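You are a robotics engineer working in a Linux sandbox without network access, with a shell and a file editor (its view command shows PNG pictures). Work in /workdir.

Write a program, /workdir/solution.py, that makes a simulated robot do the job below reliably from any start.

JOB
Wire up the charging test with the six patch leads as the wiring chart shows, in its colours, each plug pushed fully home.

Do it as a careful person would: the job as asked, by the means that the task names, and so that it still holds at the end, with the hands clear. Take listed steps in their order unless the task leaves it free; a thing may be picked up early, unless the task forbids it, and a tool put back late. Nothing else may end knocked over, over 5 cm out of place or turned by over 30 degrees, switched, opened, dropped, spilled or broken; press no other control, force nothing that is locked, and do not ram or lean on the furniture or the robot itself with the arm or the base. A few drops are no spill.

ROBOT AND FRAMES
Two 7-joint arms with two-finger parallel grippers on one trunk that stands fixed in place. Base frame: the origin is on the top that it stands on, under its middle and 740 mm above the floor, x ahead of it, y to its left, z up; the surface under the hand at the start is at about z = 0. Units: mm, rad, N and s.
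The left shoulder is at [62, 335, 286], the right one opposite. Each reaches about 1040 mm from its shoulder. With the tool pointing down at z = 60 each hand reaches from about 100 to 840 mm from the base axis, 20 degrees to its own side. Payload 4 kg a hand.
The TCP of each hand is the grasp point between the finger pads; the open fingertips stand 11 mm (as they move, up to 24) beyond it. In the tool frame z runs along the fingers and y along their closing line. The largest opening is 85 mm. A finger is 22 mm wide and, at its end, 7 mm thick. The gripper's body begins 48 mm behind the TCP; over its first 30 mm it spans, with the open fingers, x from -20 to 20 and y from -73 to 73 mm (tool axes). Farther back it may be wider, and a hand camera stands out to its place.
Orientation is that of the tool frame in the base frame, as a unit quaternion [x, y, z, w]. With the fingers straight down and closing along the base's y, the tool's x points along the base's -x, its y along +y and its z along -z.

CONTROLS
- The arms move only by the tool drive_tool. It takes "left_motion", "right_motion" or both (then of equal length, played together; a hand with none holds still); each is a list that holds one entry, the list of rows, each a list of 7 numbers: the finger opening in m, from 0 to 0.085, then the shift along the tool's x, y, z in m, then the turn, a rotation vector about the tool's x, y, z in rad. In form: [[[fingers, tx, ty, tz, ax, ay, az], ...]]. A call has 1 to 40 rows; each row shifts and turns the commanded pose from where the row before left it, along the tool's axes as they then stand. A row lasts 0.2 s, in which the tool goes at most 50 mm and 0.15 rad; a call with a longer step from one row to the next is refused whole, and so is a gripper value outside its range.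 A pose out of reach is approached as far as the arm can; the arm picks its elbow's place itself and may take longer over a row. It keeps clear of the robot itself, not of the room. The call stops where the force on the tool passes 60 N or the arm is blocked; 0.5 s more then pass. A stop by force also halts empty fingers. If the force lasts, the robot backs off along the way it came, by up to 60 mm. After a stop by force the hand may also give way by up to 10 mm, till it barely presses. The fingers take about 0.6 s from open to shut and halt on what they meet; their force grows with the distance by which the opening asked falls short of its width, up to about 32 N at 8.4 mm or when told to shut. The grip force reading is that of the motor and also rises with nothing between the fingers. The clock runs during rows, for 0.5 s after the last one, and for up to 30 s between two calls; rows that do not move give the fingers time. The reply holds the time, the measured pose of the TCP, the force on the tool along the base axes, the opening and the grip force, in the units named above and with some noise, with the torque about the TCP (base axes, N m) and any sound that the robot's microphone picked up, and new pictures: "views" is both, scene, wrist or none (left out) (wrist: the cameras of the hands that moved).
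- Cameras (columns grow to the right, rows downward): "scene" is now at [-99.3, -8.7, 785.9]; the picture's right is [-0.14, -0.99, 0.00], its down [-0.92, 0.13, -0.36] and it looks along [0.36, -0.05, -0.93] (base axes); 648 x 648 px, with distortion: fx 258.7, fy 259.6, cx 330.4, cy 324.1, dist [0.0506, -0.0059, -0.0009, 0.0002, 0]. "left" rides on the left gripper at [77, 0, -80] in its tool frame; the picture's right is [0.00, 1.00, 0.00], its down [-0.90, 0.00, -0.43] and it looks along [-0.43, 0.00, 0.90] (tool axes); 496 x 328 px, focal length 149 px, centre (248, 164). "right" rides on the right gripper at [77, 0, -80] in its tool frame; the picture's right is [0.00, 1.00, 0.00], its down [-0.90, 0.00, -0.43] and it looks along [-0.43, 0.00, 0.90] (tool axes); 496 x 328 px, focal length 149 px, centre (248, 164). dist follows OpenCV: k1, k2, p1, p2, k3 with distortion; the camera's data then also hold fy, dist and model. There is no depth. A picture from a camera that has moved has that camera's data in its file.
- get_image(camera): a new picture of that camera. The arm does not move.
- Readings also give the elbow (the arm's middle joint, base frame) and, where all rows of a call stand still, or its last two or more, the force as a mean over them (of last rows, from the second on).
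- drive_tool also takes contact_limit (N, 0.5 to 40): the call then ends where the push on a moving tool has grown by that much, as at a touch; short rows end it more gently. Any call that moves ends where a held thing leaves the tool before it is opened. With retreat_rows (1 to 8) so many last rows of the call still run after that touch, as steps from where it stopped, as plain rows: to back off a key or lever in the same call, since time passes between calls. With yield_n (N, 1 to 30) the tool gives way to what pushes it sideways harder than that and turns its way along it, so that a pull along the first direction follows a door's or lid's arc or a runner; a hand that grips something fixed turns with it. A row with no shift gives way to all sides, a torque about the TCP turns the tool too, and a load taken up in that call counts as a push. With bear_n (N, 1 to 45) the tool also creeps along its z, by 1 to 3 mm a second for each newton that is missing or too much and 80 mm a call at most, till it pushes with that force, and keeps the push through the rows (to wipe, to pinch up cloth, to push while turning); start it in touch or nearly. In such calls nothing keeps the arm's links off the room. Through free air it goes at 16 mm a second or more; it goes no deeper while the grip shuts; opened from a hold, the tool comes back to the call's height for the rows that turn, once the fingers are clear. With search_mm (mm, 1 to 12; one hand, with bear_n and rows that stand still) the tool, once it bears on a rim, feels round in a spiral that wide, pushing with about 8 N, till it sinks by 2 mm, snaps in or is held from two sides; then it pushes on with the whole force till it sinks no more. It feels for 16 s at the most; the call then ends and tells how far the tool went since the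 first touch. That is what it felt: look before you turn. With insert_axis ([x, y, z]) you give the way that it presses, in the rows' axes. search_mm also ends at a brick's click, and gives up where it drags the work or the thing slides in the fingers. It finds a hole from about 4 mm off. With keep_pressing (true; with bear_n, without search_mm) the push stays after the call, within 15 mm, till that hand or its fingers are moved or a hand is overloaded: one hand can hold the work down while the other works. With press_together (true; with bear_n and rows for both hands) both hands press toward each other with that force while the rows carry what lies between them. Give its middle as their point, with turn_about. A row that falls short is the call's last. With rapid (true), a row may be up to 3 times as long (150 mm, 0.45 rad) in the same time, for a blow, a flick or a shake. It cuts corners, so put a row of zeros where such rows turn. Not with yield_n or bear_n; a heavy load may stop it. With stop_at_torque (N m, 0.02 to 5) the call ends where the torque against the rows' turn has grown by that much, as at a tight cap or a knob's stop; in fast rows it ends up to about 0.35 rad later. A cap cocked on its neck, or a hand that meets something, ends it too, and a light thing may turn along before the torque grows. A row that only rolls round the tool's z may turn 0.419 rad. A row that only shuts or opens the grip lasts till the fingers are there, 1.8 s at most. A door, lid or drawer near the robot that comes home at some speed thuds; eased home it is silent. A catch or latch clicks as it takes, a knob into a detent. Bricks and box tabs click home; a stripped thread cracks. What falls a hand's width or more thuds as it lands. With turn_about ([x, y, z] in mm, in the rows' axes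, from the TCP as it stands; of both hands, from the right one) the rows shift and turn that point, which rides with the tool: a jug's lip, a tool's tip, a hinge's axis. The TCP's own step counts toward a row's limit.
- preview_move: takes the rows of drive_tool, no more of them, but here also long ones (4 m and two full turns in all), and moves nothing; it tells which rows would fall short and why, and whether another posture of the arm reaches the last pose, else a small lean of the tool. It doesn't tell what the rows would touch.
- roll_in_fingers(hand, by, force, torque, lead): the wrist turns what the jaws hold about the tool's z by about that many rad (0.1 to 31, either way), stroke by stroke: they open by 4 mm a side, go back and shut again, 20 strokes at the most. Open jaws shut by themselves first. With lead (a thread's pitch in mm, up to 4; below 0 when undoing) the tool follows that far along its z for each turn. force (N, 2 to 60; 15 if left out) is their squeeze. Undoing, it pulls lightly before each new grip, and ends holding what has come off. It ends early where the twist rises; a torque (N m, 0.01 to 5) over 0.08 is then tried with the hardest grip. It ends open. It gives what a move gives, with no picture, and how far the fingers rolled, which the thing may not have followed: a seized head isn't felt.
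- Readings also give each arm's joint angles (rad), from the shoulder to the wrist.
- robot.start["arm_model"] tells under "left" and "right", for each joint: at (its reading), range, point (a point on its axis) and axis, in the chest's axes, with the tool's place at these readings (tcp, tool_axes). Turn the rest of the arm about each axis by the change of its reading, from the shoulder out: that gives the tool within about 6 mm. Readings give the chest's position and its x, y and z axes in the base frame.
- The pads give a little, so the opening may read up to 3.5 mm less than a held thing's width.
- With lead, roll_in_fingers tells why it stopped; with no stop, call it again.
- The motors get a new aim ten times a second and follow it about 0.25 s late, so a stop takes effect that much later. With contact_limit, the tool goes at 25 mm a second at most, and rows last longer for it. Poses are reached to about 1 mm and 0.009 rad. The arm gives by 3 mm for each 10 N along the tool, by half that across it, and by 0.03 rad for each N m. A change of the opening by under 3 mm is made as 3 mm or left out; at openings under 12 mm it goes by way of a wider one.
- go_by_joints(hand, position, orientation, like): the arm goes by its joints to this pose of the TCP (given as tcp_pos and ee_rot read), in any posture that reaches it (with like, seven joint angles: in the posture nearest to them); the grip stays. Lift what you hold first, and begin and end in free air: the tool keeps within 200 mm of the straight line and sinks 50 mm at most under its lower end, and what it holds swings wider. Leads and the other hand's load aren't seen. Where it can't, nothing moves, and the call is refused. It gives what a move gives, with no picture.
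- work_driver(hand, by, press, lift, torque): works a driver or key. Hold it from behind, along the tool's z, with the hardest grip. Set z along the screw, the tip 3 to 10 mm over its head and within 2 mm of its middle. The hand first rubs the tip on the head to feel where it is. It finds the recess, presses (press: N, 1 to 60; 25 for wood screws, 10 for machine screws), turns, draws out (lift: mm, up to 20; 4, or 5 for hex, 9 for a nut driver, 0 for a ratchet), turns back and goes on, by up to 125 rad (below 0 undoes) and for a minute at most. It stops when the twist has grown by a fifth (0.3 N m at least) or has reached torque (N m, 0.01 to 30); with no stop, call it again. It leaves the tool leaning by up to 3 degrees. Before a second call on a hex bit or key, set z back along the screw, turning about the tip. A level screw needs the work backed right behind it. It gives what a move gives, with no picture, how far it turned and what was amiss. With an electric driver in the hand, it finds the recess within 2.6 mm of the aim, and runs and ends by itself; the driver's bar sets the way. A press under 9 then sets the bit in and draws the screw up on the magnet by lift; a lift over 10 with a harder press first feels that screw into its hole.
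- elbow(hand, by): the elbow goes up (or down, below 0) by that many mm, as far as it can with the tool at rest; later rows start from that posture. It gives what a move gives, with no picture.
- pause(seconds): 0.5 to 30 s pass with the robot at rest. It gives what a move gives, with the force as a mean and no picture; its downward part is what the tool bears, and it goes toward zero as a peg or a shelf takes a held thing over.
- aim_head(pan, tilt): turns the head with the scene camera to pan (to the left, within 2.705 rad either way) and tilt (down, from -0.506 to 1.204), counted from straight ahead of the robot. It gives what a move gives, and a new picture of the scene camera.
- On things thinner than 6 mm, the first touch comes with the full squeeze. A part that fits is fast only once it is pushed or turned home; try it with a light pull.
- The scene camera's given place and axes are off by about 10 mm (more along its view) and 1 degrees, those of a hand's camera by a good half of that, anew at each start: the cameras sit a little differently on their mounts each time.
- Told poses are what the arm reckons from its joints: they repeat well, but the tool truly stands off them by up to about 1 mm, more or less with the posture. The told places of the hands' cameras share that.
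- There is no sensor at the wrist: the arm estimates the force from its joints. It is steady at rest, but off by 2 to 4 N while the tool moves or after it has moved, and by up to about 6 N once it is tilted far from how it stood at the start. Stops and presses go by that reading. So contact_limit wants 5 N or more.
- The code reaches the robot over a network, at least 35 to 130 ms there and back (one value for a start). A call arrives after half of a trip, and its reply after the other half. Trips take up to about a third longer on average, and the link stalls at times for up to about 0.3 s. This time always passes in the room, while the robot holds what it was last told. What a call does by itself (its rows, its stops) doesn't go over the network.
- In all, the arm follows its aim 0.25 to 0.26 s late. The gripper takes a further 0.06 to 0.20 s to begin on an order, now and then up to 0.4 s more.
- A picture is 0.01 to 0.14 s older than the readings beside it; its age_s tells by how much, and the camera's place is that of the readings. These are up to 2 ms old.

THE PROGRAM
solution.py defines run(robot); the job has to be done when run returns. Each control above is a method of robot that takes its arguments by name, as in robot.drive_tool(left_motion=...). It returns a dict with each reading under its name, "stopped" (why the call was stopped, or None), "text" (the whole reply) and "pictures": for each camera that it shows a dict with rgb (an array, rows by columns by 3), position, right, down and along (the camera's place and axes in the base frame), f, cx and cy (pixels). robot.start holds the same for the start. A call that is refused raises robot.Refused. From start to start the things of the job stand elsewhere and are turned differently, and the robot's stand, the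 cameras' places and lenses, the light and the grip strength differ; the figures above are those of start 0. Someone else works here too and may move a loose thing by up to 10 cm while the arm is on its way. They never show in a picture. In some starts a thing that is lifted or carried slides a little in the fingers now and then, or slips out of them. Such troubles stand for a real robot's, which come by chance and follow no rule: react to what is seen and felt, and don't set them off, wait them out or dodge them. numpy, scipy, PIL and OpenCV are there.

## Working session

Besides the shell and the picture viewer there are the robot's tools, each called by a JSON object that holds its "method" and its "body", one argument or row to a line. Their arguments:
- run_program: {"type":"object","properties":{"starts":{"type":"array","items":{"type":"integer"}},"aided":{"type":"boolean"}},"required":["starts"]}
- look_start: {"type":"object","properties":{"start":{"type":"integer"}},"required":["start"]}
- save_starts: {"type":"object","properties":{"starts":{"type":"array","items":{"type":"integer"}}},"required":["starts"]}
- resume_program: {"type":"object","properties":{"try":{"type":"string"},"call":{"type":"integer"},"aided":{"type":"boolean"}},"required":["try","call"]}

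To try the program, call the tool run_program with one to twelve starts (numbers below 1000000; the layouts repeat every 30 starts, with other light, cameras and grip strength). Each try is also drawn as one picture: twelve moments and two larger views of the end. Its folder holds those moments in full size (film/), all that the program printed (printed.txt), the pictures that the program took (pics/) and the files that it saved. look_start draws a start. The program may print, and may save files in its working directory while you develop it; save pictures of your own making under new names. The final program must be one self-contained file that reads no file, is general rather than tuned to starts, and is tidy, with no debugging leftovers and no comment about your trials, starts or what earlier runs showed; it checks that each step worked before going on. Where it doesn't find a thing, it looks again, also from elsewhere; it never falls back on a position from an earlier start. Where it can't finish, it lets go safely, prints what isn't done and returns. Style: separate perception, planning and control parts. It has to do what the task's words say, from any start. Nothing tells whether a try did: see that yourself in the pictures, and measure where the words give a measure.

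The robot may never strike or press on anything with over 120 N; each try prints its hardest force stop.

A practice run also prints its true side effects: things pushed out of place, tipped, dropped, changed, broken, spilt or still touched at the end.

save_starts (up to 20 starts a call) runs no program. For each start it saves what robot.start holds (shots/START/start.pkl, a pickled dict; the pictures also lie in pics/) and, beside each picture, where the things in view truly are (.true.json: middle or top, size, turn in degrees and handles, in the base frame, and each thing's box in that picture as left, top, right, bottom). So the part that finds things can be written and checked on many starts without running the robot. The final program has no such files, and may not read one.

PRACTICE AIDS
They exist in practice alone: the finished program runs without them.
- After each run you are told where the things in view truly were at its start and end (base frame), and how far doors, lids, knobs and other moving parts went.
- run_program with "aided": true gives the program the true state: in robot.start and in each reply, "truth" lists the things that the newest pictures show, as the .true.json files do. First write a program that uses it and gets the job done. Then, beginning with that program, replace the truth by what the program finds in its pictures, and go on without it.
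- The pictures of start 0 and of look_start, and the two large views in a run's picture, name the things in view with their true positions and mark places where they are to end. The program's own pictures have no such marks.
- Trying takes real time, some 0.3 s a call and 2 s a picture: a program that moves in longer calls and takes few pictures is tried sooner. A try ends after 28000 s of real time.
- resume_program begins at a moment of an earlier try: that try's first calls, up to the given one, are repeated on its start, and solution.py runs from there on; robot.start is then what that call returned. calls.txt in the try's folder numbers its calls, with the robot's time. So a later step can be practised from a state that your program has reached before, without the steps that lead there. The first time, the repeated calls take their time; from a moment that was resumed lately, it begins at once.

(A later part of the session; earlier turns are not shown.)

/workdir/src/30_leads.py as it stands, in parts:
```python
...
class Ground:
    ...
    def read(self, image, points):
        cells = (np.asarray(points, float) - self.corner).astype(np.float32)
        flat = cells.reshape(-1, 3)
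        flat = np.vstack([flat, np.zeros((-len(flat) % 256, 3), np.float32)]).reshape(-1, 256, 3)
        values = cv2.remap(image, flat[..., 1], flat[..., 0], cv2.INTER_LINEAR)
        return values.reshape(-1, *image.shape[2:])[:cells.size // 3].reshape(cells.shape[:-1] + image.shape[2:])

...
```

```bash
cd /workdir && cat src/50_reach.py
```

```text
# ======================================================================================================
# Planning: what the arms can reach
# ======================================================================================================

# Heights of the TCP: over all fixtures, with a short lead hanging over them, with its lower plug on the bench.
CRUISE_HEIGHT, HANGING_HEIGHT, LANDING_HEIGHT = 215.0, 340.0, 170.0
SPREAD = 70.0  # how far the hand moves sideways once that plug has landed, to open the lead into a V
TOOL_OUTLINE = np.array([(x, side * y, z) for near, far, y, z in (
    (-11, 11, 22, 24), (-20, 20, 45, -22), (-20, 20, 68, -56), (-40, 40, 60, -85), (60, 95, 18, -62),
    (60, 95, 18, -98), (-46, 46, 46, -120), (-46, 85, 46, -170), (-46, 85, 46, -210), (-46, 46, 46, -260))
    for x in (near, far) for side in (-1, 0, 1)], float)

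TWIST_RANGE = (-0.2, 5.4)  # of the tool's yaw, counted outward from the arm's own direction

Posture = namedtuple('Posture', 'joints elbow wrist')


def shoulder_of(hand):
    return SHOULDER * [1, SIDE[hand], 1]


def posture(hand, pose, swivel=0.0):
    """The elbow-up posture at this pose with the elbow swung outward by swivel; None out of reach."""
    mirror = np.array([1, SIDE[hand], 1])
    axes = pose.axes * np.outer(mirror, mirror)
    wrist = pose.position * mirror - WRIST_TO_TCP * axes[:, 2]
    span = np.linalg.norm(wrist - SHOULDER)
    if not UPPER_ARM - FOREARM < span < UPPER_ARM + FOREARM:
        return None
    line = (wrist - SHOULDER) / span
    raised = unit(UP - line[2] * line)
    along = (UPPER_ARM ** 2 - FOREARM ** 2 + span ** 2) / (2 * span)
    upper = (along * line + np.sqrt(UPPER_ARM ** 2 - along ** 2) * (turn(-swivel * line) @ raised)) / UPPER_ARM
    elbow = SHOULDER + UPPER_ARM * upper
    q1, q2 = -np.arctan2(upper[1], upper[0]), np.arccos(upper[2])
    frame = turn([0, 0, -q1]) @ turn([0, q2, 0])
    fore = frame.T @ unit(wrist - elbow)
    q3, q4 = np.arctan2(fore[1], fore[0]), np.arccos(fore[2])
    rest = (frame @ turn([0, 0, q3]) @ turn([0, q4, 0])).T @ axes * [-1, -1, 1]
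    q5, q6, q7 = np.arctan2(rest[1, 2], rest[0, 2]), np.arccos(rest[2, 2]), np.arctan2(rest[2, 1], -rest[2, 0])
    return Posture(np.array([q1, q2, q3, q4, q5, q6, q7]), elbow * mirror, wrist * mirror)


def joint_margin(found):
    """How far a posture is from the joints' limits, full stretch and a straight wrist."""
    if found is None:
        return -1.0
    q1, _, _, q4, q5, q6, q7 = found.joints
    return min(2.9 - abs(q1), 2.48 - q4, (q4 - 0.42) / 2, 2.2 - abs(q5), 1.98 - q6, q6 - 0.2, (2.95 - abs(q7)) / 2)


def upper_arm_lean(hand, pose):
    """How far the upper arm leans from the vertical toward the wrist in the elbow-up posture."""
    found, shoulder = posture(hand, pose), shoulder_of(hand)
    return np.arcsin((found.elbow - shoulder) @ unit((found.wrist - shoulder) * [1, 1, 0]) / UPPER_ARM) if found else np.pi / 2


def instrument_gap(panel, points):
    """How far each point is from the block that holds the instruments with their dials and rocker."""
    u, out, z = panel.local(points)
    knobs = np.hypot(np.maximum(out - 13, 0), np.maximum(np.abs(z - 94) - 22, 0))
    beside = np.maximum(np.abs(u - 278) - 320, 0)
    block = np.hypot(np.maximum(out, 0), np.maximum(z - 162, 0))
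    return np.hypot(np.minimum(block, np.where(u > 120, knobs, np.inf)), beside)


def fixture_gap(panel, points, columns=HANDS):
    """How far each point is from the instruments, the wall, the camera's mast and the arms' columns."""
    from_mast = np.hypot(points[:, 0], points[:, 1])
    gaps = [instrument_gap(panel, points), WALL_U - panel.local(points)[0], from_mast - MAST_RADIUS,
            np.maximum(from_mast - MAST_FOOT_RADIUS, points[:, 2] - MAST_FOOT_HEIGHT)]
    u, out, z = panel.local(points)
    for socket in panel.plugged:
        gaps.append(np.hypot(np.maximum(out - STANDS_OUT, 0), np.maximum(np.hypot(u - SOCKETS[socket], z - SOCKET_HEIGHT) - 12, 0)))
    for column in columns:
        offset = points - shoulder_of(column)
        offset[:, 2] = np.maximum(offset[:, 2], 0)
        gaps.append(np.linalg.norm(offset, axis=1) - ARM_RADIUS - 8)
    return np.min(gaps, 0)


def ease(hand, pose, panel):
    """Above 0 where the hand can take this pose without touching anything; 1 is ample."""
    upright, swung = posture(hand, pose), posture(hand, pose, 0.6)
    if upright is None:
        return -1.0
    shares = np.linspace(0, 1, 6)[:, None]
    links = np.vstack([part for found in (upright, swung) for part in (
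        found.elbow + shares * (found.wrist - found.elbow), found.elbow + 0.6 * shares * (shoulder_of(hand) - found.elbow))])
    other, twist = [name for name in HANDS if name != hand], SIDE[hand] * bearing(hand, pose)[2]
    return min(max(joint_margin(upright), joint_margin(swung)) / 0.25, (twist - TWIST_RANGE[0]) / 0.25, (TWIST_RANGE[1] - twist) / 0.4,
               (fixture_gap(panel, links, other).min() - ARM_RADIUS - 10) / 30,
               (fixture_gap(panel, pose.to_base(TOOL_OUTLINE)).min() - 5) / 15, 1.0)


def bearing(hand, pose):
    """The wrist's direction and distance from the shoulder, and the tool's yaw from that within the wrist's range."""
    offset = pose.position - WRIST_TO_TCP * pose.axes[:, 2] - shoulder_of(hand)
    azimuth, middle = np.arctan2(offset[1], offset[0]), SIDE[hand] * sum(TWIST_RANGE) / 2
    return np.array([azimuth, np.hypot(*offset[:2]), middle + wrap(lean_of(pose.axes)[0] - azimuth - middle)])


def yaw_change(hand, start, goal):
    """By how much the tool turns from start to goal, the way round that the wrist can follow."""
    azimuth, _, twist = bearing(hand, goal) - bearing(hand, start)
    return wrap(azimuth) + twist


def sweep(hand, start, goal, curved=False):
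    """Poses along a straight line, or along a curve round the shoulder."""
    lean, shift = np.array(lean_of(start.axes)), goal.position - start.position
    change = np.r_[yaw_change(hand, start, goal), (lean_of(goal.axes) - lean)[1:]]
    (azimuth, span, _), (goal_azimuth, goal_span, _) = bearing(hand, start), bearing(hand, goal)
    count = int(max(np.linalg.norm(shift) / 40, np.linalg.norm(change) / 0.13)) + 1
    way = []
    for share in np.arange(1, count + 1) / count:
        position, axes = start.position + share * shift, tool_axes(*(lean + share * change))
        if curved:
            wrist = (span + share * (goal_span - span)) * heading(azimuth + share * wrap(goal_azimuth - azimuth))
            position[:2] = (shoulder_of(hand) + wrist + WRIST_TO_TCP * axes[:, 2])[:2]
        way.append(Pose(position, axes))
    return way


def at_height(pose, height):
    return Pose(np.array([*pose.position[:2], height]), pose.axes)


def upright(pose):
    return Pose(pose.position, tool_axes(lean_of(pose.axes)[0]))


def routes(hand, start, goal, panel, lowest=0.0, tether=None):
    """Free ways from start to goal that cross at the height lowest or above, the plainest first.

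    A tether is a point and the distance from it within which the hand has to stay.
    """
    level = max(lowest, start.position[2], goal.position[2])
    least = min(ease(hand, start, panel), ease(hand, goal, panel), 0.05) - 0.05
    anchor, length = tether or (start.position, np.inf)
    length = max(length, *(np.linalg.norm(pose.position - anchor) + 15 for pose in (start, goal)))
    for height in sorted({level, *(max(level, CRUISE_HEIGHT + more) for more in (-60, 0, 60))}):
        over_start, over_goal = at_height(start, height), at_height(goal, height)
        middle = Pose(np.array([300.0, 0, height]), tool_axes(SIDE[hand] * rad(60)))
        for by_way_of, curved in itertools.product(([], [upright(over_start), upright(over_goal)], [middle]), (False, True)):
            corners = [start, over_start, *by_way_of, over_goal, goal]
            way = [pose for a, b in zip(corners, corners[1:]) for pose in sweep(hand, a, b, curved)
                   if not (np.allclose(a.position, b.position) and np.allclose(a.axes, b.axes))]
            if all(np.linalg.norm(pose.position - anchor) < length and ease(hand, pose, panel) >= least for pose in way):
                yield way or [goal]


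def within_reach(hand, pose, panel):
    """The pose, leaning toward the shoulder or away from it as far as the arm needs; None if that is no help."""
    pivot = np.cross(UP, unit((shoulder_of(hand) - pose.position) * [1, 1, 0]))
    leaning = (Pose(pose.position, turn(lean * pivot) @ pose.axes) for lean in rad([0, 12, -12, 24, -24, 36]))
    return next((other for other in leaning if ease(hand, other, panel) > 0.3), None)


def lifting_way(hand, pose, panel):
    """The way up from the pose till a short lead hangs free; None if there is none."""
    tops = (within_reach(hand, at_height(pose, HANGING_HEIGHT - lower), panel) for lower in (0, 60))
    return next(([pose.shifted(50 * UP), top] for top in tops if top), None)


def landing_way(hand, pose, aside, panel):
    """The way down toward the pose on which a hanging lead's other plug lands aside, and what is lost of SPREAD."""
    for lost in (0, 20, 40):
        over = pose.shifted((SPREAD - lost) * aside)
        way = [within_reach(hand, at_height(place, height), panel) for place, height in (
            (pose, HANGING_HEIGHT), (over, LANDING_HEIGHT + 70), (over, LANDING_HEIGHT))]
        if all(way):
            return way, lost
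    return None, np.inf


def look_poses(hand, panel, target, height, near_yaw):
    """Poses that put the hand's camera over the target at about this height, the handiest first."""
    rated = []
    for swing, tilt, extra in itertools.product(rad(np.arange(-150, 181, 30)), rad([0, -15, 15]), (0, 50, 100)):
        axes = tool_axes(near_yaw + swing, tilt)
        camera = target + (height + extra) * (UP - np.tan(tilt + rad(3)) * heading(near_yaw + swing))
        pose = Pose(camera - axes @ CAMERA_IN_TOOL, axes)
        comfort = ease(hand, pose, panel)
        if comfort > 0.2 and panel.local(camera)[1] > 30:
            comfort -= 3 * max(0.2 - upper_arm_lean(hand, pose), 0)
            rated.append((comfort - 0.5 * abs(tilt) - extra / 100 - 0.3 * abs(swing), pose))
    return [pose for _, pose in sorted(rated, key=lambda entry: -entry[0])]
```

```bash
cd /workdir && cat src/60_plan.py; cat dev/hooks.py; cat dev/log.py; cat sumr.sh nt.sh
```

```text
# ======================================================================================================
# Planning: grasps, places and the next step
# ======================================================================================================

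PAD_END, PAD_HALF_WIDTH = 24.0, 11.0
# A short lead as it lies after landing, along the held plug and aside of it: its cord, its other plug, that one's turn.
LANDED_CORD = np.array([(-60, 0), (-100, 0), (-135, 8), (-150, 30), (-125, 55), (-90, 70)], float)
LANDED_PLUG, LANDED_TURN = np.array([-35.0, 100.0]), rad(45)
# Each of these links (by its first socket) comes after those that need the bench before it for their second plug.
AFTER = {'bank S-': ('bank S+',), 'ammeter COM': ('switch OUT', 'bank S-'), 'charger -': ('charger +', 'ammeter COM')}


class Grasp(namedtuple('Grasp', 'hand flip tilt station skew')):
    """The fingertips touch the bench beside a plug or cord, at station along it.

    flip puts the camera at the pin's side. Fingers that come down at a skew turn the thing as they shut.
    """

    def opening(self, handle):
        return handle.WIDTH + (28 if self.skew else 14)

    def yaw(self, handle):
        return handle.yaw + np.pi * self.flip + self.skew

    def pose(self, handle):
        axes = tool_axes(self.yaw(handle), self.tilt)
        pad_end = handle.at(self.station) * [1, 1, 0] + PAD_HALF_WIDTH * abs(np.sin(self.tilt)) * UP
        return Pose(pad_end - PAD_END * axes[:, 2], axes)

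    def holding(self, handle):
        """The hand's pose once the fingers have shut and the thing is laid as the handle lies."""
        return self._replace(skew=0.0).pose(handle)

    def offsets(self, handle, ground, taken):
        """The sideways offsets at which the fingers can come down round the handle, the least crowded first.

        The crowding is what else lies under or between the fingers: 0 if nothing, 1 for about a cord.
        """
        reach, rated = self.opening(handle) / 2 + 7, []
        for offset in (0, -4.5, 4.5):
            fingers = handle._replace(centre=handle.at(self.station, offset), yaw=self.yaw(handle))
            points = fingers.at(*np.meshgrid(np.arange(-12, 13, 2), np.linspace(-reach, reach, int(reach) + 1)))
            beside = np.abs((points - handle.centre) @ right_of(handle)) > handle.WIDTH / 2 + 2.5
            rated.append((ground.read(taken, points[beside]).sum() / 10 + abs(offset) / 40, offset))
        return sorted(rated)


def inserting_grasp(hand):
    """The grasp that keeps the fingers clear of the panel and the dials when the plug is home."""
    return Grasp(hand, 0, rad(22), -4.3, 0.0)


def carrying_grasps(skews):
    return [Grasp(hand, flip, rad(tilt), -3 + (-1) ** flip * tilt / 5.5, rad(skew))
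            for hand, flip, tilt, skew in itertools.product(HANDS, (0, 1), (0, 12, -12, 24, -24, 36, -36), skews)]


def seated_pose(hand, panel, socket, roll=0.0):
    """The hand's pose with the plug home in the socket."""
    plug = Plug(None, panel.socket(socket, FRONT), panel.yaw, 0)
    level = inserting_grasp(hand).pose(plug).shifted((SOCKET_HEIGHT - BODY_RADIUS) * UP)
    spin = turn(roll * panel.inward)
    return Pose(plug.centre + spin @ (level.position - plug.centre), spin @ level.axes)


def pressing_pose(hand, panel, socket, short):
    """The hand's pose with its fingers beside the boot of a plug that is so far short of home."""
    seat = seated_pose(hand, panel, socket, inserting_roll(hand, panel, socket)[0])
    return seat.shifted(8 * seat.axes[:, 2] - (28.5 + short) * panel.inward)


def standing_off(seat, panel):
    """The pose from which the hand approaches a socket, given its pose at the seat."""
    return seat.shifted(20 * UP - 63 * panel.inward)


def inserting_roll(hand, panel, socket):
    """The least roll about the pin with which the hand reaches the socket at ease, and that ease."""
    rated = []
    for roll in rad([0, 7, 14, 21]) * -SIDE[hand]:
        pose = seated_pose(hand, panel, socket, roll)
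        reach = min(joint_margin(posture(hand, pose.shifted(-out * panel.inward), 0.3)) for out in (0, 70))
        rated.append((min(reach / 0.15, 1) - abs(roll), roll))
    comfort, roll = max(rated)
    return roll, comfort


def inserting_hands(panel, socket):
    comforts = {hand: inserting_roll(hand, panel, socket)[1] for hand in HANDS}
    return [hand for hand in HANDS if comforts[hand] >= min(max(comforts.values()), 0.7)]


def right_of(plug):
    return heading(plug.yaw - np.pi / 2)


def spots(plugs, along, across=0.0):
    """Points along each of the plugs and across it, to the left."""
    centres, yaws = np.array([plug.centre for plug in plugs]), np.array([plug.yaw for plug in plugs])
    ahead = np.stack([np.cos(yaws), np.sin(yaws), 0 * yaws], 1)[:, None]
    along, across = (np.reshape(v, (-1, 1)) for v in (along, across))
    return centres[:, None] + along * ahead + across * np.cross(UP, ahead)


def bights_of(lead):
    """Places to hold the lead's cord by, each with its distance along the lead from the first plug."""
    last = len(lead.cord) - 6 if lead.socket is None else min(len(lead.cord) - 6, 30)
    runs = [(index, lead.cord[index + 2] - lead.cord[index - 2]) for index in range(6, last, 6)]
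    return [(Bight(lead.colour, lead.cord[index], np.arctan2(run[1], run[0]), 1.0), index * CORD_STEP - TAIL) for index, run in runs]


def twist_cost(colour, hand, start, goal):
    """The cost of twisting a cord that stays on the bench while the hand goes from start to goal."""
    return (0.12 if colour == 'black' else 0.35) * yaw_change(hand, start, goal) ** 2


class Wiring(namedtuple('Wiring', 'colour first second side')):
    """A way to wire a short lead: while one plug goes into the first socket, the other waits to one side (1 is right)."""

    def spans(self):
        return [(SOCKETS[self.first], SOCKETS[self.second]), (SOCKETS[self.first], SOCKETS[self.first] + 125 * self.side)]

    def waiting(self, panel):
        return Plug(self.colour, panel.at(SOCKETS[self.first] + LANDED_PLUG[1] * self.side, 85, BODY_RADIUS),
                    panel.yaw - self.side * LANDED_TURN, 1.0)


# With a side, the whole lead goes through the air and its other plug lands to that side of the held one.
Insert = namedtuple('Insert', 'cost lead handle grasp side socket')
Lay = namedtuple('Lay', 'cost lead handle grasp side place')
Place = namedtuple('Place', 'cost place onward')  # onward: a plug as it will lie, and the socket that it is to go to
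NO_STEP = Lay(np.inf, *[None] * 5)


def cheapest(steps):
    return min(steps, key=lambda step: step.cost, default=NO_STEP)


def dearer(step, by):
    return step._replace(cost=step.cost + by)


class Layout:
    """Rates grasps and places with the leads as they lie now. Costs of a few units are harmless."""

    def __init__(self, ground, panel, leads, setbacks, working_hand):
        self.ground, self.panel, self.leads = ground, panel, leads
        self.setbacks, self.working_hand = setbacks, working_hand
        self.wired = [link for link in CHART if all(socket in panel.plugged for socket in link[1:])]
        self.loops = panel.loops(link for link in CHART if link in self.wired or link[0] == 'black')
        pins = [plug.at(np.arange(FRONT, TIP, 2)) for lead in leads for plug in lead.plugs]
        self.taken = np.maximum(ground.taken(), ground.near(pins, 2))
        self.seats = {socket: {hand: seated_pose(hand, panel, socket) for hand in inserting_hands(panel, socket)}
                      for socket in SOCKETS}

    def room_without(self, points):
        """The distance from each cell to the nearest thing, leaving out what lies along the points."""
        taken = (self.taken > 0) & ~self.ground.near(points, 10) | (self.ground.sharpness == 0) & ~self.ground.near(points, 25)
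        for lead in self.leads:
            spine = lead.spine()
            taken |= self.ground.near(spine[cKDTree(points[:, :2]).query(spine[:, :2])[0] > 2], 3)
        return cv2.distanceTransform((~taken).astype(np.uint8), cv2.DIST_L2, 3)

    def shade(self, points, spans):
        """For each row of points, the cost of lying under or close to loops on these spans."""
        return np.clip((self.panel.depth_in_loops(points, spans).max(1) + 15) / 8, 0, 7)

    def tightness(self, room, plugs, margin):
        """For each plug, the cost of having less than this margin of free bench round its fingers' room."""
        spines = spots(plugs, [TAIL - 30, TAIL, REAR, -6, 6, TIP - 8])
        free = (self.ground.read(room, spines) + [22, 10, 0, 0, 0, 12]).min(1)
        return np.maximum(21 + margin - free, 0) / 8 + 3 * (free < 19) + self.shade(spines[:, 1:], self.loops)

    def covers(self, upper, lower):
        """Whether one lead lies on top of the other anywhere."""
        spine = lower.spine()
        touching = spine[cKDTree(upper.spine()[:, :2]).query(spine[:, :2])[0] < 5]
        if upper is lower or not len(touching):
            return False
        around = touching[:, None] + 1.3 * np.array([[0, 0, 0], X_STEP, -X_STEP, Y_STEP, -Y_STEP])
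        return self.ground.read(cv2.dilate(self.ground.layer(lower.colour), np.ones((2, 2))), around).mean(1).min() < 0.35

    def grasp_cost(self, grasp, handle, lifted):
        """The cost of reaching the handle like this and raising it, with the whole lead if lifted."""
        pose = grasp.pose(handle)
        comfort = ease(grasp.hand, pose, self.panel)
        if comfort > 0:
            comfort = min(comfort, ease(grasp.hand, pose.shifted(55 * UP), self.panel))
        if comfort <= 0 or handle.score == 0 or lifted and not lifting_way(grasp.hand, pose, self.panel):
            return np.inf
        failed = sum(3 + 3 * (grasp == tried) for centre, tried in self.setbacks if np.linalg.norm(centre - handle.centre) < 12)
        risk = 3 * self.shade(spots([handle], 0), self.loops)[0] + 10 * max(0.7 - handle.score, 0)
        return 2 * (1 - comfort) + failed + risk + 0.4 * (grasp.hand != self.working_hand)

    def crowding(self, grasp, handle):
        return grasp.offsets(handle, self.ground, self.taken)[0][0]

    def inserting(self, plug, socket, lifted):
        """The cost and the grasp for taking the plug straight to the socket."""
        rated = []
        for hand, seat in self.seats[socket].items():
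            grasp = inserting_grasp(hand)
            twist = 0 if lifted else twist_cost(plug.colour, hand, grasp.pose(plug), seat)
            rated.append((self.grasp_cost(grasp, plug, lifted) + twist, grasp))
        return min(rated)

    def carrying(self, handle, lifted):
        """The grasps that can move the plug or cord, each with its cost, the best first."""
        rated = []
        for skews in ((0,), (-35, 35)):
            if not rated or rated[0][0] > 2.5:
                costs = [(self.grasp_cost(grasp, handle, lifted), grasp) for grasp in carrying_grasps(skews)]
                rated += [(cost + 0.6 * abs(grasp.tilt) + 2 * abs(grasp.skew) + 2.5 * self.crowding(grasp, handle), grasp)
                          for cost, grasp in costs if cost < np.inf]
                rated.sort()
        return rated

    def wiring_cost(self, wiring):
        """The cost of landing the second plug for this wiring and of taking it from there to its socket."""
        waiting = wiring.waiting(self.panel)
        lost = min(landing_way(hand, standing_off(seat, self.panel), wiring.side * self.panel.along, self.panel)[1]
                   for hand, seat in self.seats[wiring.first].items())
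        return lost / 15 + self.shade(spots([waiting], [TAIL, TIP]), self.loops)[0] + min(self.inserting(waiting, wiring.second, False)[0], 12)


class Moves:
    """Finds the cheapest way to move a lead for some purpose."""

    def __init__(self, layout):
        self.layout, self.panel = layout, layout.panel

    def places(self, colour, us, outs, swings):
        return [Plug(colour, self.panel.at(u, out, BODY_RADIUS), wrap(self.panel.yaw + swing), 1.0)
                for u, out, swing in itertools.product(us, outs, rad(swings))]

    def displaced(self, handle):
        """The handle at other places round about, turned as it is."""
        return [handle._replace(centre=handle.centre + distance * heading(direction))
                for distance, direction in itertools.product((50, 80, 115, 150, 190, 230), rad(np.arange(0, 360, 20)))]

    def laying_cost(self, handle, grasp, side, place):
        pose = grasp.holding(place)
        comfort = min(ease(grasp.hand, pose.shifted(height * UP), self.panel) for height in (0, 65))
        if comfort <= 0:
            return np.inf
        if side:
            return 1.5 * (1 - comfort) + landing_way(grasp.hand, pose, side * right_of(place), self.panel)[1] / 25
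        return 1.5 * (1 - comfort) + twist_cost(handle.colour, grasp.hand, grasp.pose(handle), pose)

    def best_lay(self, lead, handle, places, side=0):
        """The cheapest Lay that takes the handle to one of the places."""
        best, grasps = NO_STEP, self.layout.carrying(handle, bool(side))[:8]
        for cost, place, onward in sorted(places, key=lambda entry: entry.cost)[:500] if grasps else ():
            if cost + grasps[0][0] >= best.cost:
                break
            if onward:
                cost += min(self.layout.inserting(*onward, bool(side))[0], 8)
            for grasp_cost, grasp in grasps:
                if cost + grasp_cost >= best.cost:
                    break
                best = cheapest([best, Lay(cost + grasp_cost + self.laying_cost(handle, grasp, side, place), lead, handle, grasp, side, place)])
        return best

    def staging(self, lead, wiring, keep_clear=(), keep_off=None):
        """Lifts the whole lead and lays it on free bench, ready for the wiring and off the spans to keep clear."""
        layout, options = self.layout, []
        room = layout.room_without(lead.spine())
        helds = self.places(lead.colour, np.arange(-200, 641, 28), (70, 100, 130, 165, 200, 240, 280), np.arange(-150, 181, 30))
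        for plug in lead.plugs:
            side = lead.curl(plug)
            landings = [held._replace(centre=held.at(*LANDED_PLUG * [1, -side]), yaw=held.yaw - side * LANDED_TURN) for held in helds]
            cords = spots(helds, *(LANDED_CORD * [1, -side]).T)
            outlines = np.concatenate([cords, spots(helds, [TAIL, TIP]), spots(landings, [TAIL, TIP])], 1)
            costs = layout.tightness(room, helds, 5) + layout.tightness(room, landings, 15)
            costs += np.minimum((layout.ground.read(room, cords) < 12).sum(1), 3) + layout.shade(cords, layout.loops) / 3
            costs += np.maximum(25 - fixture_gap(self.panel, outlines.reshape(-1, 3)), 0).reshape(len(helds), -1).max(1) / 5
            costs += np.linalg.norm(outlines[:, -3] - plug.centre, axis=1) / 400 + 0.3 * np.abs([held.yaw for held in helds])
            for weight, spans in keep_clear:
                costs += weight * layout.shade(outlines, spans)
            if keep_off is not None:
                costs += 6 * (cKDTree(keep_off).query(outlines)[0].min(1) < 30)
            firsts = helds if side == wiring.side else landings
            options.append(self.best_lay(lead, plug, [Place(cost + (side != wiring.side), held, (first, wiring.first))
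                                                      for cost, held, first in zip(costs, helds, firsts)], side))
        return cheapest(options)

    def shifting(self, lead, plug, socket, anchor):
        """Lays one plug ready for the socket while its cord's other end stays at anchor."""
        plugs = self.places(plug.colour, SOCKETS[socket] + np.arange(-180, 141, 20), (75, 95, 120, 150, 185, 220, 260),
                            [0, 25, -25, 55, -55, 90, -90])
        costs = self.layout.tightness(self.layout.room_without(plug.spine()), plugs, 6)
        slack = CORD_LENGTH[plug.colour] - 80
        places = [Place(cost + max(np.linalg.norm(place.at(TAIL) - anchor) - slack, 0) / 8 + 0.7 * abs(wrap(place.yaw - self.panel.yaw))
                        + np.linalg.norm(place.centre - self.panel.socket(socket, 90)) / 150, place, (place, socket))
                  for cost, place in zip(costs, plugs) if np.linalg.norm(place.centre - plug.centre) > 25]
        return self.best_lay(lead, plug, places)

    def freeing(self, lead):
        """Draws the cord over the bench so that its first plug comes to lie in the open."""
        layout, plug = self.layout, lead.plugs[0]
        room, options = layout.room_without(lead.spine()), []
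        for bight, run in bights_of(lead):
            targets = self.displaced(bight)
            pulls = [target.centre - plug.centre for target in targets]
            trailing = [plug._replace(centre=plug.centre + unit(pull) * max(np.linalg.norm(pull) - run, 0),
                                      yaw=np.arctan2(-pull[1], -pull[0])) for pull in pulls]
            centres = np.array([after.centre for after in trailing])
            costs = layout.tightness(room, trailing, 10) + layout.shade(spots(targets, 0), layout.loops)
            costs += np.linalg.norm(pulls, axis=1) / 300
            costs += np.maximum(110 - fixture_gap(self.panel, centres), 0) / 15 + 8 * (np.linalg.norm(centres - plug.centre, axis=1) < 30)
            if lead.socket:
                reach = np.linalg.norm(spots(targets, 0)[:, 0] - self.panel.socket(lead.socket, STANDS_OUT), axis=1)
                costs += np.where(reach > CORD_LENGTH[lead.colour] - run + 10, np.inf, 0)
            options.append(self.best_lay(lead, bight, [Place(cost, target, None) for cost, target in zip(costs, targets)]))
        return cheapest(options)

    def drawing_out(self, lead, spans, keep_off=None):
        """Takes the long lead where it lies deepest under the spans, or on the points to keep off, and draws that part away."""
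        layout, options = self.layout, []
        room = layout.room_without(lead.spine())

        def depth(points, under):
            nearness = -np.inf if keep_off is None else 30 - cKDTree(keep_off).query(points)[0]
            return np.maximum(self.panel.depth_in_loops(points, under), nearness)

        handles = [*lead.plugs, *(bight for bight, _ in bights_of(lead))]
        depths = np.array([depth(handle.spine(), spans).max() for handle in handles])
        for handle, own_depth in zip(handles, depths):
            if own_depth > -40:
                targets = self.displaced(handle)
                centres = spots(targets, 0)[:, 0]
                passed = layout.ground.read(room, np.linspace(handle.centre, centres, 12)[3:]) < 20
                costs = np.maximum(depth(centres, [SOCKET_U[[0, -1]]]) + 95, 0) / 15 + layout.tightness(room, targets, 10) / 3
                costs += np.linalg.norm(centres - handle.centre, axis=1) / 150 + 3 * passed.mean(0) + (depths.max() - own_depth) / 25
                costs += self.panel.local(handle.centre)[1] / 100
                options.append(self.best_lay(lead, handle, [Place(cost, target, None) for cost, target in zip(costs, targets)]))
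        return cheapest(options)


class Planner:
    """Chooses the next step: it inserts a plug, or lays a lead ready for that or out of another's way."""

    def __init__(self, layout, lays):
        self.layout, self.panel, self.moves, self.lays = layout, layout.panel, Moves(layout), lays
        self.open = [link for link in CHART if link not in layout.wired]

    def or_freeing(self, lead, lay):
        """The lay, or else a pull at the cord where that is easier; both get dearer the more the lead was moved."""
        if lay.cost > 11:
            turned = lead._replace(plugs=lead.plugs[::-1], cord=lead.cord[::-1])
            lay = cheapest([lay] + [dearer(self.moves.freeing(end), 10) for end in (lead, turned)[:len(lead.plugs)]])
        return dearer(lay, 2 + 2 * self.lays[lead.colour])

    def inserting(self, lead, plug, socket, side=0):
        cost, grasp = self.layout.inserting(plug, socket, bool(side))
        return Insert(cost + 6 * self.layout.crowding(grasp, plug), lead, plug, grasp, side, socket)

    def plugging(self, lead, plug, socket, anchor):
        """The best step toward getting this plug into the socket while the rest of its lead stays at anchor."""
        direct = self.inserting(lead, plug, socket)
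        if direct.cost < 3:
            return direct
        return cheapest([direct, self.or_freeing(lead, self.moves.shifting(lead, plug, socket, anchor))])

    def beginning(self, lead, wiring):
        """The best step toward the wiring with this loose short lead."""
        direct = cheapest(dearer(self.inserting(lead, plug, wiring.first, wiring.side), 10 * (lead.curl(plug) != wiring.side))
                          for plug in lead.plugs)
        if direct.cost < 3:
            return direct
        return cheapest([direct, self.or_freeing(lead, self.moves.staging(lead, wiring))])

    def wirings(self, link):
        """The ways to wire a short link, each with its cost, the best first."""
        ways = [Wiring(link[0], *order, side) for order in (link[1:], link[:0:-1]) for side in (-1, 1)]
        return sorted((self.layout.wiring_cost(wiring), wiring) for wiring in ways)

    def clearing(self, lead, wiring, wanted):
        """The best step that takes a lead out of the way of the wiring and off the lead that is wanted for it."""
        keep_off = wanted.spine() if wanted is not lead else None
        if lead.colour == 'black':
            return dearer(self.moves.drawing_out(lead, wiring.spans(), keep_off), 2 + 2 * self.lays['black'])
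        own = [link for link in self.open if link[0] == lead.colour][-1]
        others = [(SOCKETS[left], SOCKETS[right]) for colour, left, right in self.open if colour not in (lead.colour, 'black')]
        return self.or_freeing(lead, self.moves.staging(lead, self.wirings(own)[0][1], [(3, wiring.spans()), (0.5, others)], keep_off))

    def in_the_way(self, wanted, wiring):
        """The leads that have to be moved before the wanted one can be wired like this."""
        leads = [lead for lead in self.layout.leads if lead is not wanted]
        return [lead for lead in leads if self.panel.depth_in_loops(lead.spine(), wiring.spans()).max() > 8
                or self.layout.covers(lead, wanted)]

    def short_step(self, links):
        """The best step toward one of these short links; no other lead is to lie under its loop once it is wired."""
        layout, options = self.layout, []
        band = [(SOCKETS[left], SOCKETS[right]) for colour, left, right in self.open if colour != 'black']
        for link in links:
            for (cost, wiring), lead in itertools.product(self.wirings(link), layout.leads):
                if lead.colour == link[0]:
                    in_the_way = self.in_the_way(lead, wiring)
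                    cost += 3 * (link[0] != 'red') + 4 * (link[0] == 'red' and self.panel.depth_in_loops(lead.spine(), band).max() < 0)
                    options.append((cost + 10 * len(in_the_way), wiring, lead, in_the_way))
        best = NO_STEP
        for cost, wiring, lead, in_the_way in sorted(options, key=lambda option: option[0])[:5]:
            if cost + 2 * len(in_the_way) < best.cost:
                on_top = [upper for upper in layout.leads if any(layout.covers(upper, lower) for lower in in_the_way)]
                movable = {id(other): other for other in in_the_way + on_top}.values()
                steps = [dearer(self.clearing(other, wiring, lead), 4 * sum(layout.covers(upper, other) for upper in layout.leads))
                         for other in movable]
                if cheapest(steps).cost > 20 * len(in_the_way):
                    steps.append(dearer(self.beginning(lead, wiring), 20 * len(in_the_way)))
                best = cheapest([best, dearer(cheapest(steps), cost)])
        return best

    def long_step(self, link):
        """The best step toward the first plug of the long lead; its cord isn't to come to lie on the other plug."""
        options = []
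        for lead, socket in itertools.product(self.layout.leads, link[1:]):
            for plug, other in zip(lead.plugs, lead.plugs[::-1]):
                gap = gap_between(other.spine(), self.panel.socket(socket, np.arange(0, 180, 10))) if other is not plug else np.inf
                options.append(dearer(self.plugging(lead, plug, socket, other.at(TAIL)), max(100 - gap, 0) / 6))
        return cheapest(options)

    def next_step(self):
        leads = self.layout.leads
        for colour, *sockets in self.open:
            for socket, other in (sockets, sockets[::-1]):
                if other in self.panel.plugged:
                    return cheapest(self.plugging(lead, lead.plugs[0], socket, self.panel.socket(other, STANDS_OUT))
                                    for lead in leads if lead.socket == other)
        due = [link for link in self.open if all(socket in self.panel.plugged for socket in AFTER.get(link[1], ()))]
        if due[0][0] != 'black':
            return self.short_step(due)
        return self.long_step(due[0])

_R=None; _F=None; _N=[0]; _DATA=[]
def note(*a):
    print('[%d %.0f]'%(_R.n,_R.t),*[round(float(x),2) if isinstance(x,(float,np.floating)) else x for x in a],file=_F,flush=True)
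PAL=np.array([[255,40,40],[255,230,0],[60,120,255],[255,255,255]],np.float32)
def _draw(g,leads,step):
    im=np.clip(g.cover@PAL+(g.sharpness>0)[...,None]*np.array([30,30,30])+(g.sharpness>.3)[...,None]*15,0,255).astype('u1')
    px=lambda p:np.round((np.asarray(p)-g.corner)[...,1::-1]).astype(np.int32)
    box=lambda p,c:cv2.polylines(im,[px(p.at([REAR,FRONT,TIP,FRONT,REAR],[9,9,0,-9,-9]))],True,c,1)
    for l in leads:
        for p in l.plugs: box(p,(0,255,0))
        cv2.polylines(im,[px(l.cord[::2])+[0,4]],False,(0,160,0),1)
    if step.handle:
        cv2.circle(im,tuple(px(step.handle.centre).tolist()),22,(255,0,255))
        if isinstance(step,Lay):
            box(step.place,(255,0,255))
            if step.side: cv2.polylines(im,[px(step.place.at(*(np.vstack([[-30,0],LANDED_CORD,LANDED_PLUG])*[1,-step.side]).T))],False,(255,0,255),1)
    return np.ascontiguousarray(im[::-1,::-1,::-1])
def _pl(p,panel): return '' if p is None else '%s%s(%.0f,%.0f,%.0f)'%(p.colour,'~'*isinstance(p,Bight),*panel.local(p.centre)[:2],np.degrees(p.yaw))
def _st(s,panel):
    if s.handle is None: return 'NONE'
    g=s.grasp;return '%s %.1f %s %s/%d/%.0f/%.0f -> %s'%(type(s).__name__,s.cost,_pl(s.handle,panel),g.hand,g.flip,np.degrees(g.tilt),np.degrees(g.skew),s.socket if isinstance(s,Insert) else _pl(s.place,panel))+' s%d'%s.side
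_steps=Planner.next_step
def _s(self):
    t=time.time();r=_steps(self);_N[0]+=1;L=self.layout
    note('PLAN',_N[0],'%.1fs'%(time.time()-t),sum(len(l.plugs) for l in L.leads)+len(self.panel.plugged),_st(r,self.panel))
    cv2.imwrite('map%02d.png'%_N[0],_draw(L.ground,L.leads,r))
    pickle.dump((L.ground.corner,(L.ground.cover*255).astype('u1'),(L.ground.sharpness*200).clip(0,255).astype('u1'),self.panel.values,dict(self.panel.plugged),[(c,tuple(g) if g else None) for c,g in L.setbacks],L.working_hand,dict(self.lays)),gzip.open('plan%02d.pkl.gz'%_N[0],'wb',1))
    return r
Planner.next_step=_s
import gzip
_init=Bench.__init__
def _i(self,r):
    global _B; _B=self; _init(self,r)
Bench.__init__=_i
_tinit=Trouble.__init__
def _t(self,*a): _tinit(self,*a); note('TROUBLE',*a)
Trouble.__init__=_t
_pick=pick
def pick(bench,hand,plug,grasp,tolerance):
    h=_pick(bench,hand,plug,grasp,tolerance); _DATA.append(('pick',_R.n,hand.name,tuple(h)))
    note('   held',hand.width,'dz %.1f'%(hand.pose.position[2]-grasp.pose(plug).position[2]));return h
_run=run
def run(robot):
    global _R,_F
    _R=Logged(robot);_F=open('notes.txt','w')
    try: _run(_R)
    finally:
        note('END',len(_B.panel.plugged))
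        pickle.dump(dict(log=[(n,k,a,h,{x:y for x,y in r.items()}) for n,k,a,h,r in _R.log],data=_DATA,panel=_B.panel.values,mounts={n:h.mount for n,h in _B.hands.items()}),open('log.pkl','wb'))

import pickle,time
np.set_printoptions(precision=2,suppress=True,linewidth=200)
class Logged:
    def __init__(s,r):
        s._r=r; s.start=r.start; s.Refused=r.Refused; s.log=[]; s.n=0; s.t=0
    def __getattr__(s,k):
        f=getattr(s._r,k)
        def g(**a):
            s.n+=1
            try: r=f(**a)
            except s.Refused as e:
                note('   REFUSED',k,e); raise
            s.t=r.get('time_s',s.t)
            if k=='preview_move':
                if 'fall short' in r['text']: note('   PREVIEW',r['text'][:300])
            else: s.log.append((s.n,k,{x:y for x,y in a.items() if 'motion' not in x},[x[:-7] for x in a if 'motion' in x],r))
            if r.get('stopped') and 'as much as was asked' not in r['stopped']: note('   STOP',r['stopped'])
            return r
        return g
for d in runs/$1_start*; do n=$d/notes.txt; echo "$(basename $d) $(tail -1 $n) plans $(grep -c PLAN $n) lays $(grep -c ' Lay ' $n) boots $(grep -c boot $n) troubles $(grep TROUBLE $n | grep -vc 'no way') noway $(grep -c 'no way' $n) stops $(grep -c STOP $n) loose $(grep LOOSE $n | grep -vc '{}')"; done
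grep -v -e probe -e '   face' -e '   held' -e '  short' -e '  push' -e '  boot' -e 'no way' runs/$1/notes.txt | cut -c1-${2:-120}
```

```bash
cd /workdir && python3 - <<'E'
import glob,re
for d in sorted(glob.glob('runs/02[234]_start*')):
    try: L=open(d+'/notes.txt').read().splitlines()
    except: continue
    blocks=[];cur=None
    for l in L:
        if '   face' in l: cur=[l];blocks.append(cur)
        elif cur is not None and 'PLAN' in l: cur=None
        elif cur is not None: cur.append(l)
    for b in blocks:
        if sum('    push ' in l for l in b)>=3:
            print(d)
            k=[i for i,l in enumerate(b) if 'pushed' in l][0]
            print(b[0])
            print('\n'.join(x[:130] for x in b[k-2:] if 'pushed' not in x and 'short' not in x))
E
```

```text
runs/023_start1
[589 1535]    face 0.37
[592 1540]    probe [0 0] 3 2.78 [ 0.27 -1.36] [-0.2  0.2  1.9]
[593 1541]    probe [0 0] 6.5 4.54 [ 0.3  -2.14] [-2.9 -1.8  1.6]
[595 1546]    push 6.28 [ 0.33 -6.77] False 12.2
[597 1550]    push 7.15 [ 0.35 -3.48] False 12.2
[599 1555]    push 14.23 [ 0.54 -3.9 ] False 12.2
[602 1561]    boot 7.0
[618 1591] LOOSE {}
[618 1591] LOOSE {}
[618 1591] LOOSE {}
[620 1600] END 12
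runs/023_start12
[334 812]    face 0.38
[337 815]    probe [0 0] 3 1.7 [-0.19 -0.59] [-1.8  0.3  0. ]
[338 816]    probe [0 0] 6.5 4.9 [-0.27 -0.6 ] [-2.3  1.   0.8]
[340 820]    push 7.33 [ 0.38 -4.3 ] False 12.0
[342 826]    push 9.36 [-0.21  0.55] False 12.0
[344 831]    push 12.97 [-0.18 -1.58] False 12.0
[347 836]    boot 7.2
runs/023_start4
[348 889]    face 0.44
[351 892]    probe [0 0] 3 3.79 [-0.41  0.  ] [-2.2 -0.2  2.1]
[352 893]    probe [0 0] 6.5 4.5 [-0.14 -0.95] [-5.1 -0.7  0.4]
[354 898]    push 5.95 [ 0.56 -6.91] False 11.9
[356 903]    push 6.1 [ 0.39 -3.25] False 11.9
[358 907]    STOP stopped in row 11 (left hand): the held thing left the tool; the commanded pose is now the measured one
[358 907]    push 17.27 [0.64 3.2 ] False 0.0
[361 912]    boot 0.0
[370 925] LOOSE {'voltmeter COM': np.float64(inf)}
[370 925] LOOSE {}
[370 925] LOOSE {}
runs/024_start13
[161 366]    face 1.02
[164 370]    probe [0 0] 3 2.82 [-0.09  0.03] [-1.3 -2.5  1.1]
[165 371]    probe [0 0] 6.5 4.6 [-0.06 -0.23] [-3.7 -2.4  3. ]
[167 374]    push 5.75 [-0.2  -3.42] False 12.0
[169 378]    push 5.45 [-0.18 -0.33] False 12.0
[170 379]    STOP stopped in row 3 (left hand): the held thing left the tool; the commanded pose is now the measured one
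[171 383]    push 23.63 [1.68 0.42] False 0.0
[174 389]    boot 0.0
[183 403] LOOSE {'switch IN': np.float64(inf)}
[183 403] LOOSE {}
[183 403] LOOSE {}
runs/024_start20
[166 416]    face 0.05
[169 419]    probe [0 0] 3 2.19 [ 0.3  -0.31] [-1.9  0.7  0.2]
[170 420]    probe [0 0] 6.5 4.25 [ 0.04 -0.3 ] [-4.6  1.6  0.6]
[172 424]    push 8.57 [-0.22 -2.79] False 12.2
[174 428]    push 8.42 [-0.4   1.62] False 12.2
[176 433]    push 12.92 [-0.24 -4.88] False 12.2
[179 437]    boot 7.7
runs/024_start21
[376 954]    face -0.43
[379 958]    probe [0 0] 3 3.11 [-0.16 -0.25] [-0.8  1.4  1.4]
[380 959]    probe [0 0] 6.5 4.83 [-0.17 -0.13] [-3.8 -0.2  1.5]
[382 962]    push 9.96 [-0.12 -0.69] False 12.0
[384 966]    push 9.78 [-0.34  2.47] False 12.0
[386 970]    push 13.07 [-0.33 -3.01] False 12.0
[389 975]    boot 7.6
runs/024_start25
[359 891]    face -0.5
[362 894]    probe [0 0] 3 2.31 [-0.3  -0.39] [-3.8 -0.2  0.6]
[363 895]    probe [0 0] 6.5 5.13 [-0.28 -0.46] [-5.2  1.5  0.7]
[365 899]    push 8.79 [-0.46 -2.08] False 11.9
[367 902]    push 8.99 [-0.49  1.71] False 11.9
[369 907]    push 18.42 [-0.48 -1.58] True 11.9
```

```bash
cd /workdir && python3 - <<'E'
import glob,re,pickle,numpy as np
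rows=[]
for d in sorted(glob.glob('runs/02[234]_start*')):
    try: L=open(d+'/notes.txt').read().splitlines()
    except: continue
    blocks=[];cur=None
    for l in L:
        if '   face' in l: cur=[l];blocks.append(cur)
        elif cur is not None and 'PLAN' in l: cur=None
        elif cur is not None: cur.append(l)
    for b in blocks:
        P=[l for l in b if '    push ' in l]
        pr=[l for l in b if 'probe' in l]
        if len(P)>=2:
            f=lambda l:' '.join(l.split()[3:])
            print(d[5:],'|',f(pr[-1])[:44],'|',' | '.join(f(x)[:24] for x in P))
E
```

```text
023_start1 | [0 0] 6.5 5.07 [-0.2 1.08] [-4.2 0.9 1.1] | 9.69 [ 0. -0.12] False 1 | 18.18 [-0.2 0.17] True 1
023_start1 | [0. 1.8] 6.5 4.94 [0.84 2.45] [-3. -1.6 0.1] | 8.03 [0.6 1.63] False 12 | 17.91 [0.52 2.01] True 1
023_start1 | [0 0] 6.5 4.54 [ 0.3 -2.14] [-2.9 -1.8 1.6] | 6.28 [ 0.33 -6.77] False | 7.15 [ 0.35 -3.48] False | 14.23 [ 0.54 -3.9 ] Fals
023_start10 | [0 0] 6.5 4.46 [ 0.08 -0.21] [-1.2 -1. 2.6] | 9.35 [-0.1 -1.55] False  | 13.92 [-0.02 0.44] False
023_start11 | [0 0] 6.5 4.78 [-0.07 1.52] [-3.1 1.4 0.3] | 9.25 [ 0.45 -0.45] False | 13.1 [0.45 0.66] False 1
023_start12 | [0. 1.8] 6.5 5.1 [-0.15 2.29] [-3.6 0.8 -0.4 | 9.83 [-0.2 0.63] False 1 | 13.29 [-0.17 1.1 ] False
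023_start12 | [0 0] 6.5 4.9 [-0.27 -0.6 ] [-2.3 1. 0.8] | 7.33 [ 0.38 -4.3 ] False | 9.36 [-0.21 0.55] False  | 12.97 [-0.18 -1.58] Fals
023_start17 | [0 0] 6.5 4.75 [-0.61 1.56] [-4.4 -0.1 2.3] | 9.66 [-0.19 -1.14] False | 13.24 [-0.41 0.12] False
023_start17 | [0. 1.8] 6.5 4.61 [-0.21 2.35] [-1.7 4.3 -0. | 8.97 [-0.29 0.77] False  | 17.78 [-0.09 0.52] True 
023_start4 | [0. 1.8] 6.5 4.45 [-0.13 2.21] [-6. 0.3 0.3] | 8.5 [-0.03 1.53] False 1 | 12.83 [-0.2 1.77] False 
023_start4 | [0 0] 6.5 4.5 [-0.14 -0.95] [-5.1 -0.7 0.4] | 5.95 [ 0.56 -6.91] False | 6.1 [ 0.39 -3.25] False  | 17.27 [0.64 3.2 ] False 
023_start4 | [0. 1.8] 6.5 5.16 [-0.32 2.53] [-5.9 2.3 1.  | 8.83 [-0.16 2.05] False  | 17.85 [0.17 2.1 ] True 1
023_start5 | [0. 1.8] 6.5 4.3 [0.42 2.39] [-2.2 -0.5 2.4] | 7.84 [0.11 0.99] False 1 | 17.78 [0.67 1.16] True 1
023_start7 | [0. 1.8] 6.5 4.26 [0.32 2.48] [-3.7 -1.3 1.2 | 7.19 [0.08 1.47] False 1 | 12.93 [0.07 1.68] False 
023_start7 | [0. 1.8] 6.5 4.9 [0.49 2.07] [-5.7 -1.4 -0.4 | 8.38 [0.22 0.89] False 1 | 17.78 [0.22 1.55] True 1
023_start8 | [0. 3.6] 6.5 4.71 [-0.3 4.16] [-0.8 2.3 3. ] | 6.84 [0.14 3.27] False 1 | 11.43 [0.16 3.93] False 
023_start9 | [0. 1.8] 6.5 4.05 [0.17 2.65] [-6.4 -1.3 0.8 | 6.22 [0.06 1.46] False 1 | 12.76 [0.36 2.01] False 
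024_start13 | [0 0] 6.5 4.6 [-0.06 -0.23] [-3.7 -2.4 3. ] | 5.75 [-0.2 -3.42] False  | 5.45 [-0.18 -0.33] False | 23.63 [1.68 0.42] False 
024_start13 | [0. 1.8] 6.5 4.79 [0.13 2.49] [-4.7 1.1 5.9] | 9.56 [-0.16 2.07] False  | 13.14 [-0.22 2.26] False
024_start16 | [0. 1.8] 6.5 4.74 [-0.48 1.52] [-3.6 1.3 0.  | 9.65 [-0.69 0.12] False  | 13.24 [-0.77 0.69] False
024_start18 | [0. 1.8] 6.5 4.57 [-0.26 2.24] [-3.9 0.3 -0. | 9.65 [-0.14 1.43] False  | 13.07 [-0.19 1.77] False
024_start18 | [0. 1.8] 6.5 4.89 [0.25 1.97] [-2.7 0. 2.2] | 9.09 [0.43 1.42] False 1 | 13.13 [0.3 1.45] False 1
024_start19 | [0. 1.8] 6.5 4.23 [0.34 2.48] [-6.5 -1.5 4.  | 7.65 [0.29 1.01] False 1 | 13.27 [0.19 1.6 ] False 
024_start20 | [0 0] 6.5 4.25 [ 0.04 -0.3 ] [-4.6 1.6 0.6] | 8.57 [-0.22 -2.79] False | 8.42 [-0.4 1.62] False 1 | 12.92 [-0.24 -4.88] Fals
024_start21 | [0. 1.8] 6.5 4.83 [0.67 1.75] [-4.8 -1.6 0.4 | 8.78 [0.56 1.15] False 1 | 15.31 [0.46 1.54] False 
024_start21 | [0. 1.8] 6.5 4.0 [0.58 2.21] [-3.5 -2.8 2.4] | 6.08 [1. 1.26] False 12. | 12.61 [0.73 1.8 ] False 
024_start21 | [0. 1.8] 6.5 4.7 [0.73 2.29] [-3.9 0.1 3.4] | 7.21 [0.81 0.56] False 1 | 14.66 [0.82 1.18] False 
024_start21 | [0 0] 6.5 4.83 [-0.17 -0.13] [-3.8 -0.2 1.5] | 9.96 [-0.12 -0.69] False | 9.78 [-0.34 2.47] False  | 13.07 [-0.33 -3.01] Fals
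024_start22 | [0. 1.8] 6.5 4.59 [0.16 2.74] [-1.3 3.7 3. ] | 6.84 [0.18 1.85] False 1 | 17.79 [0.41 2.04] True 1
024_start24 | [0. 1.8] 6.5 4.11 [0.43 2.41] [-1.3 -0.8 0.  | 8.69 [0.87 1.49] False 1 | 12.54 [0.51 1.99] False 
024_start24 | [0. 1.8] 6.5 4.75 [0.7 2.69] [-0.1 0.7 1.2] | 9.78 [0.67 1.72] False 1 | 13.44 [0.63 1.95] False 
024_start25 | [0 0] 6.5 5.13 [-0.28 -0.46] [-5.2 1.5 0.7] | 8.79 [-0.46 -2.08] False | 8.99 [-0.49 1.71] False  | 18.42 [-0.48 -1.58] True
```

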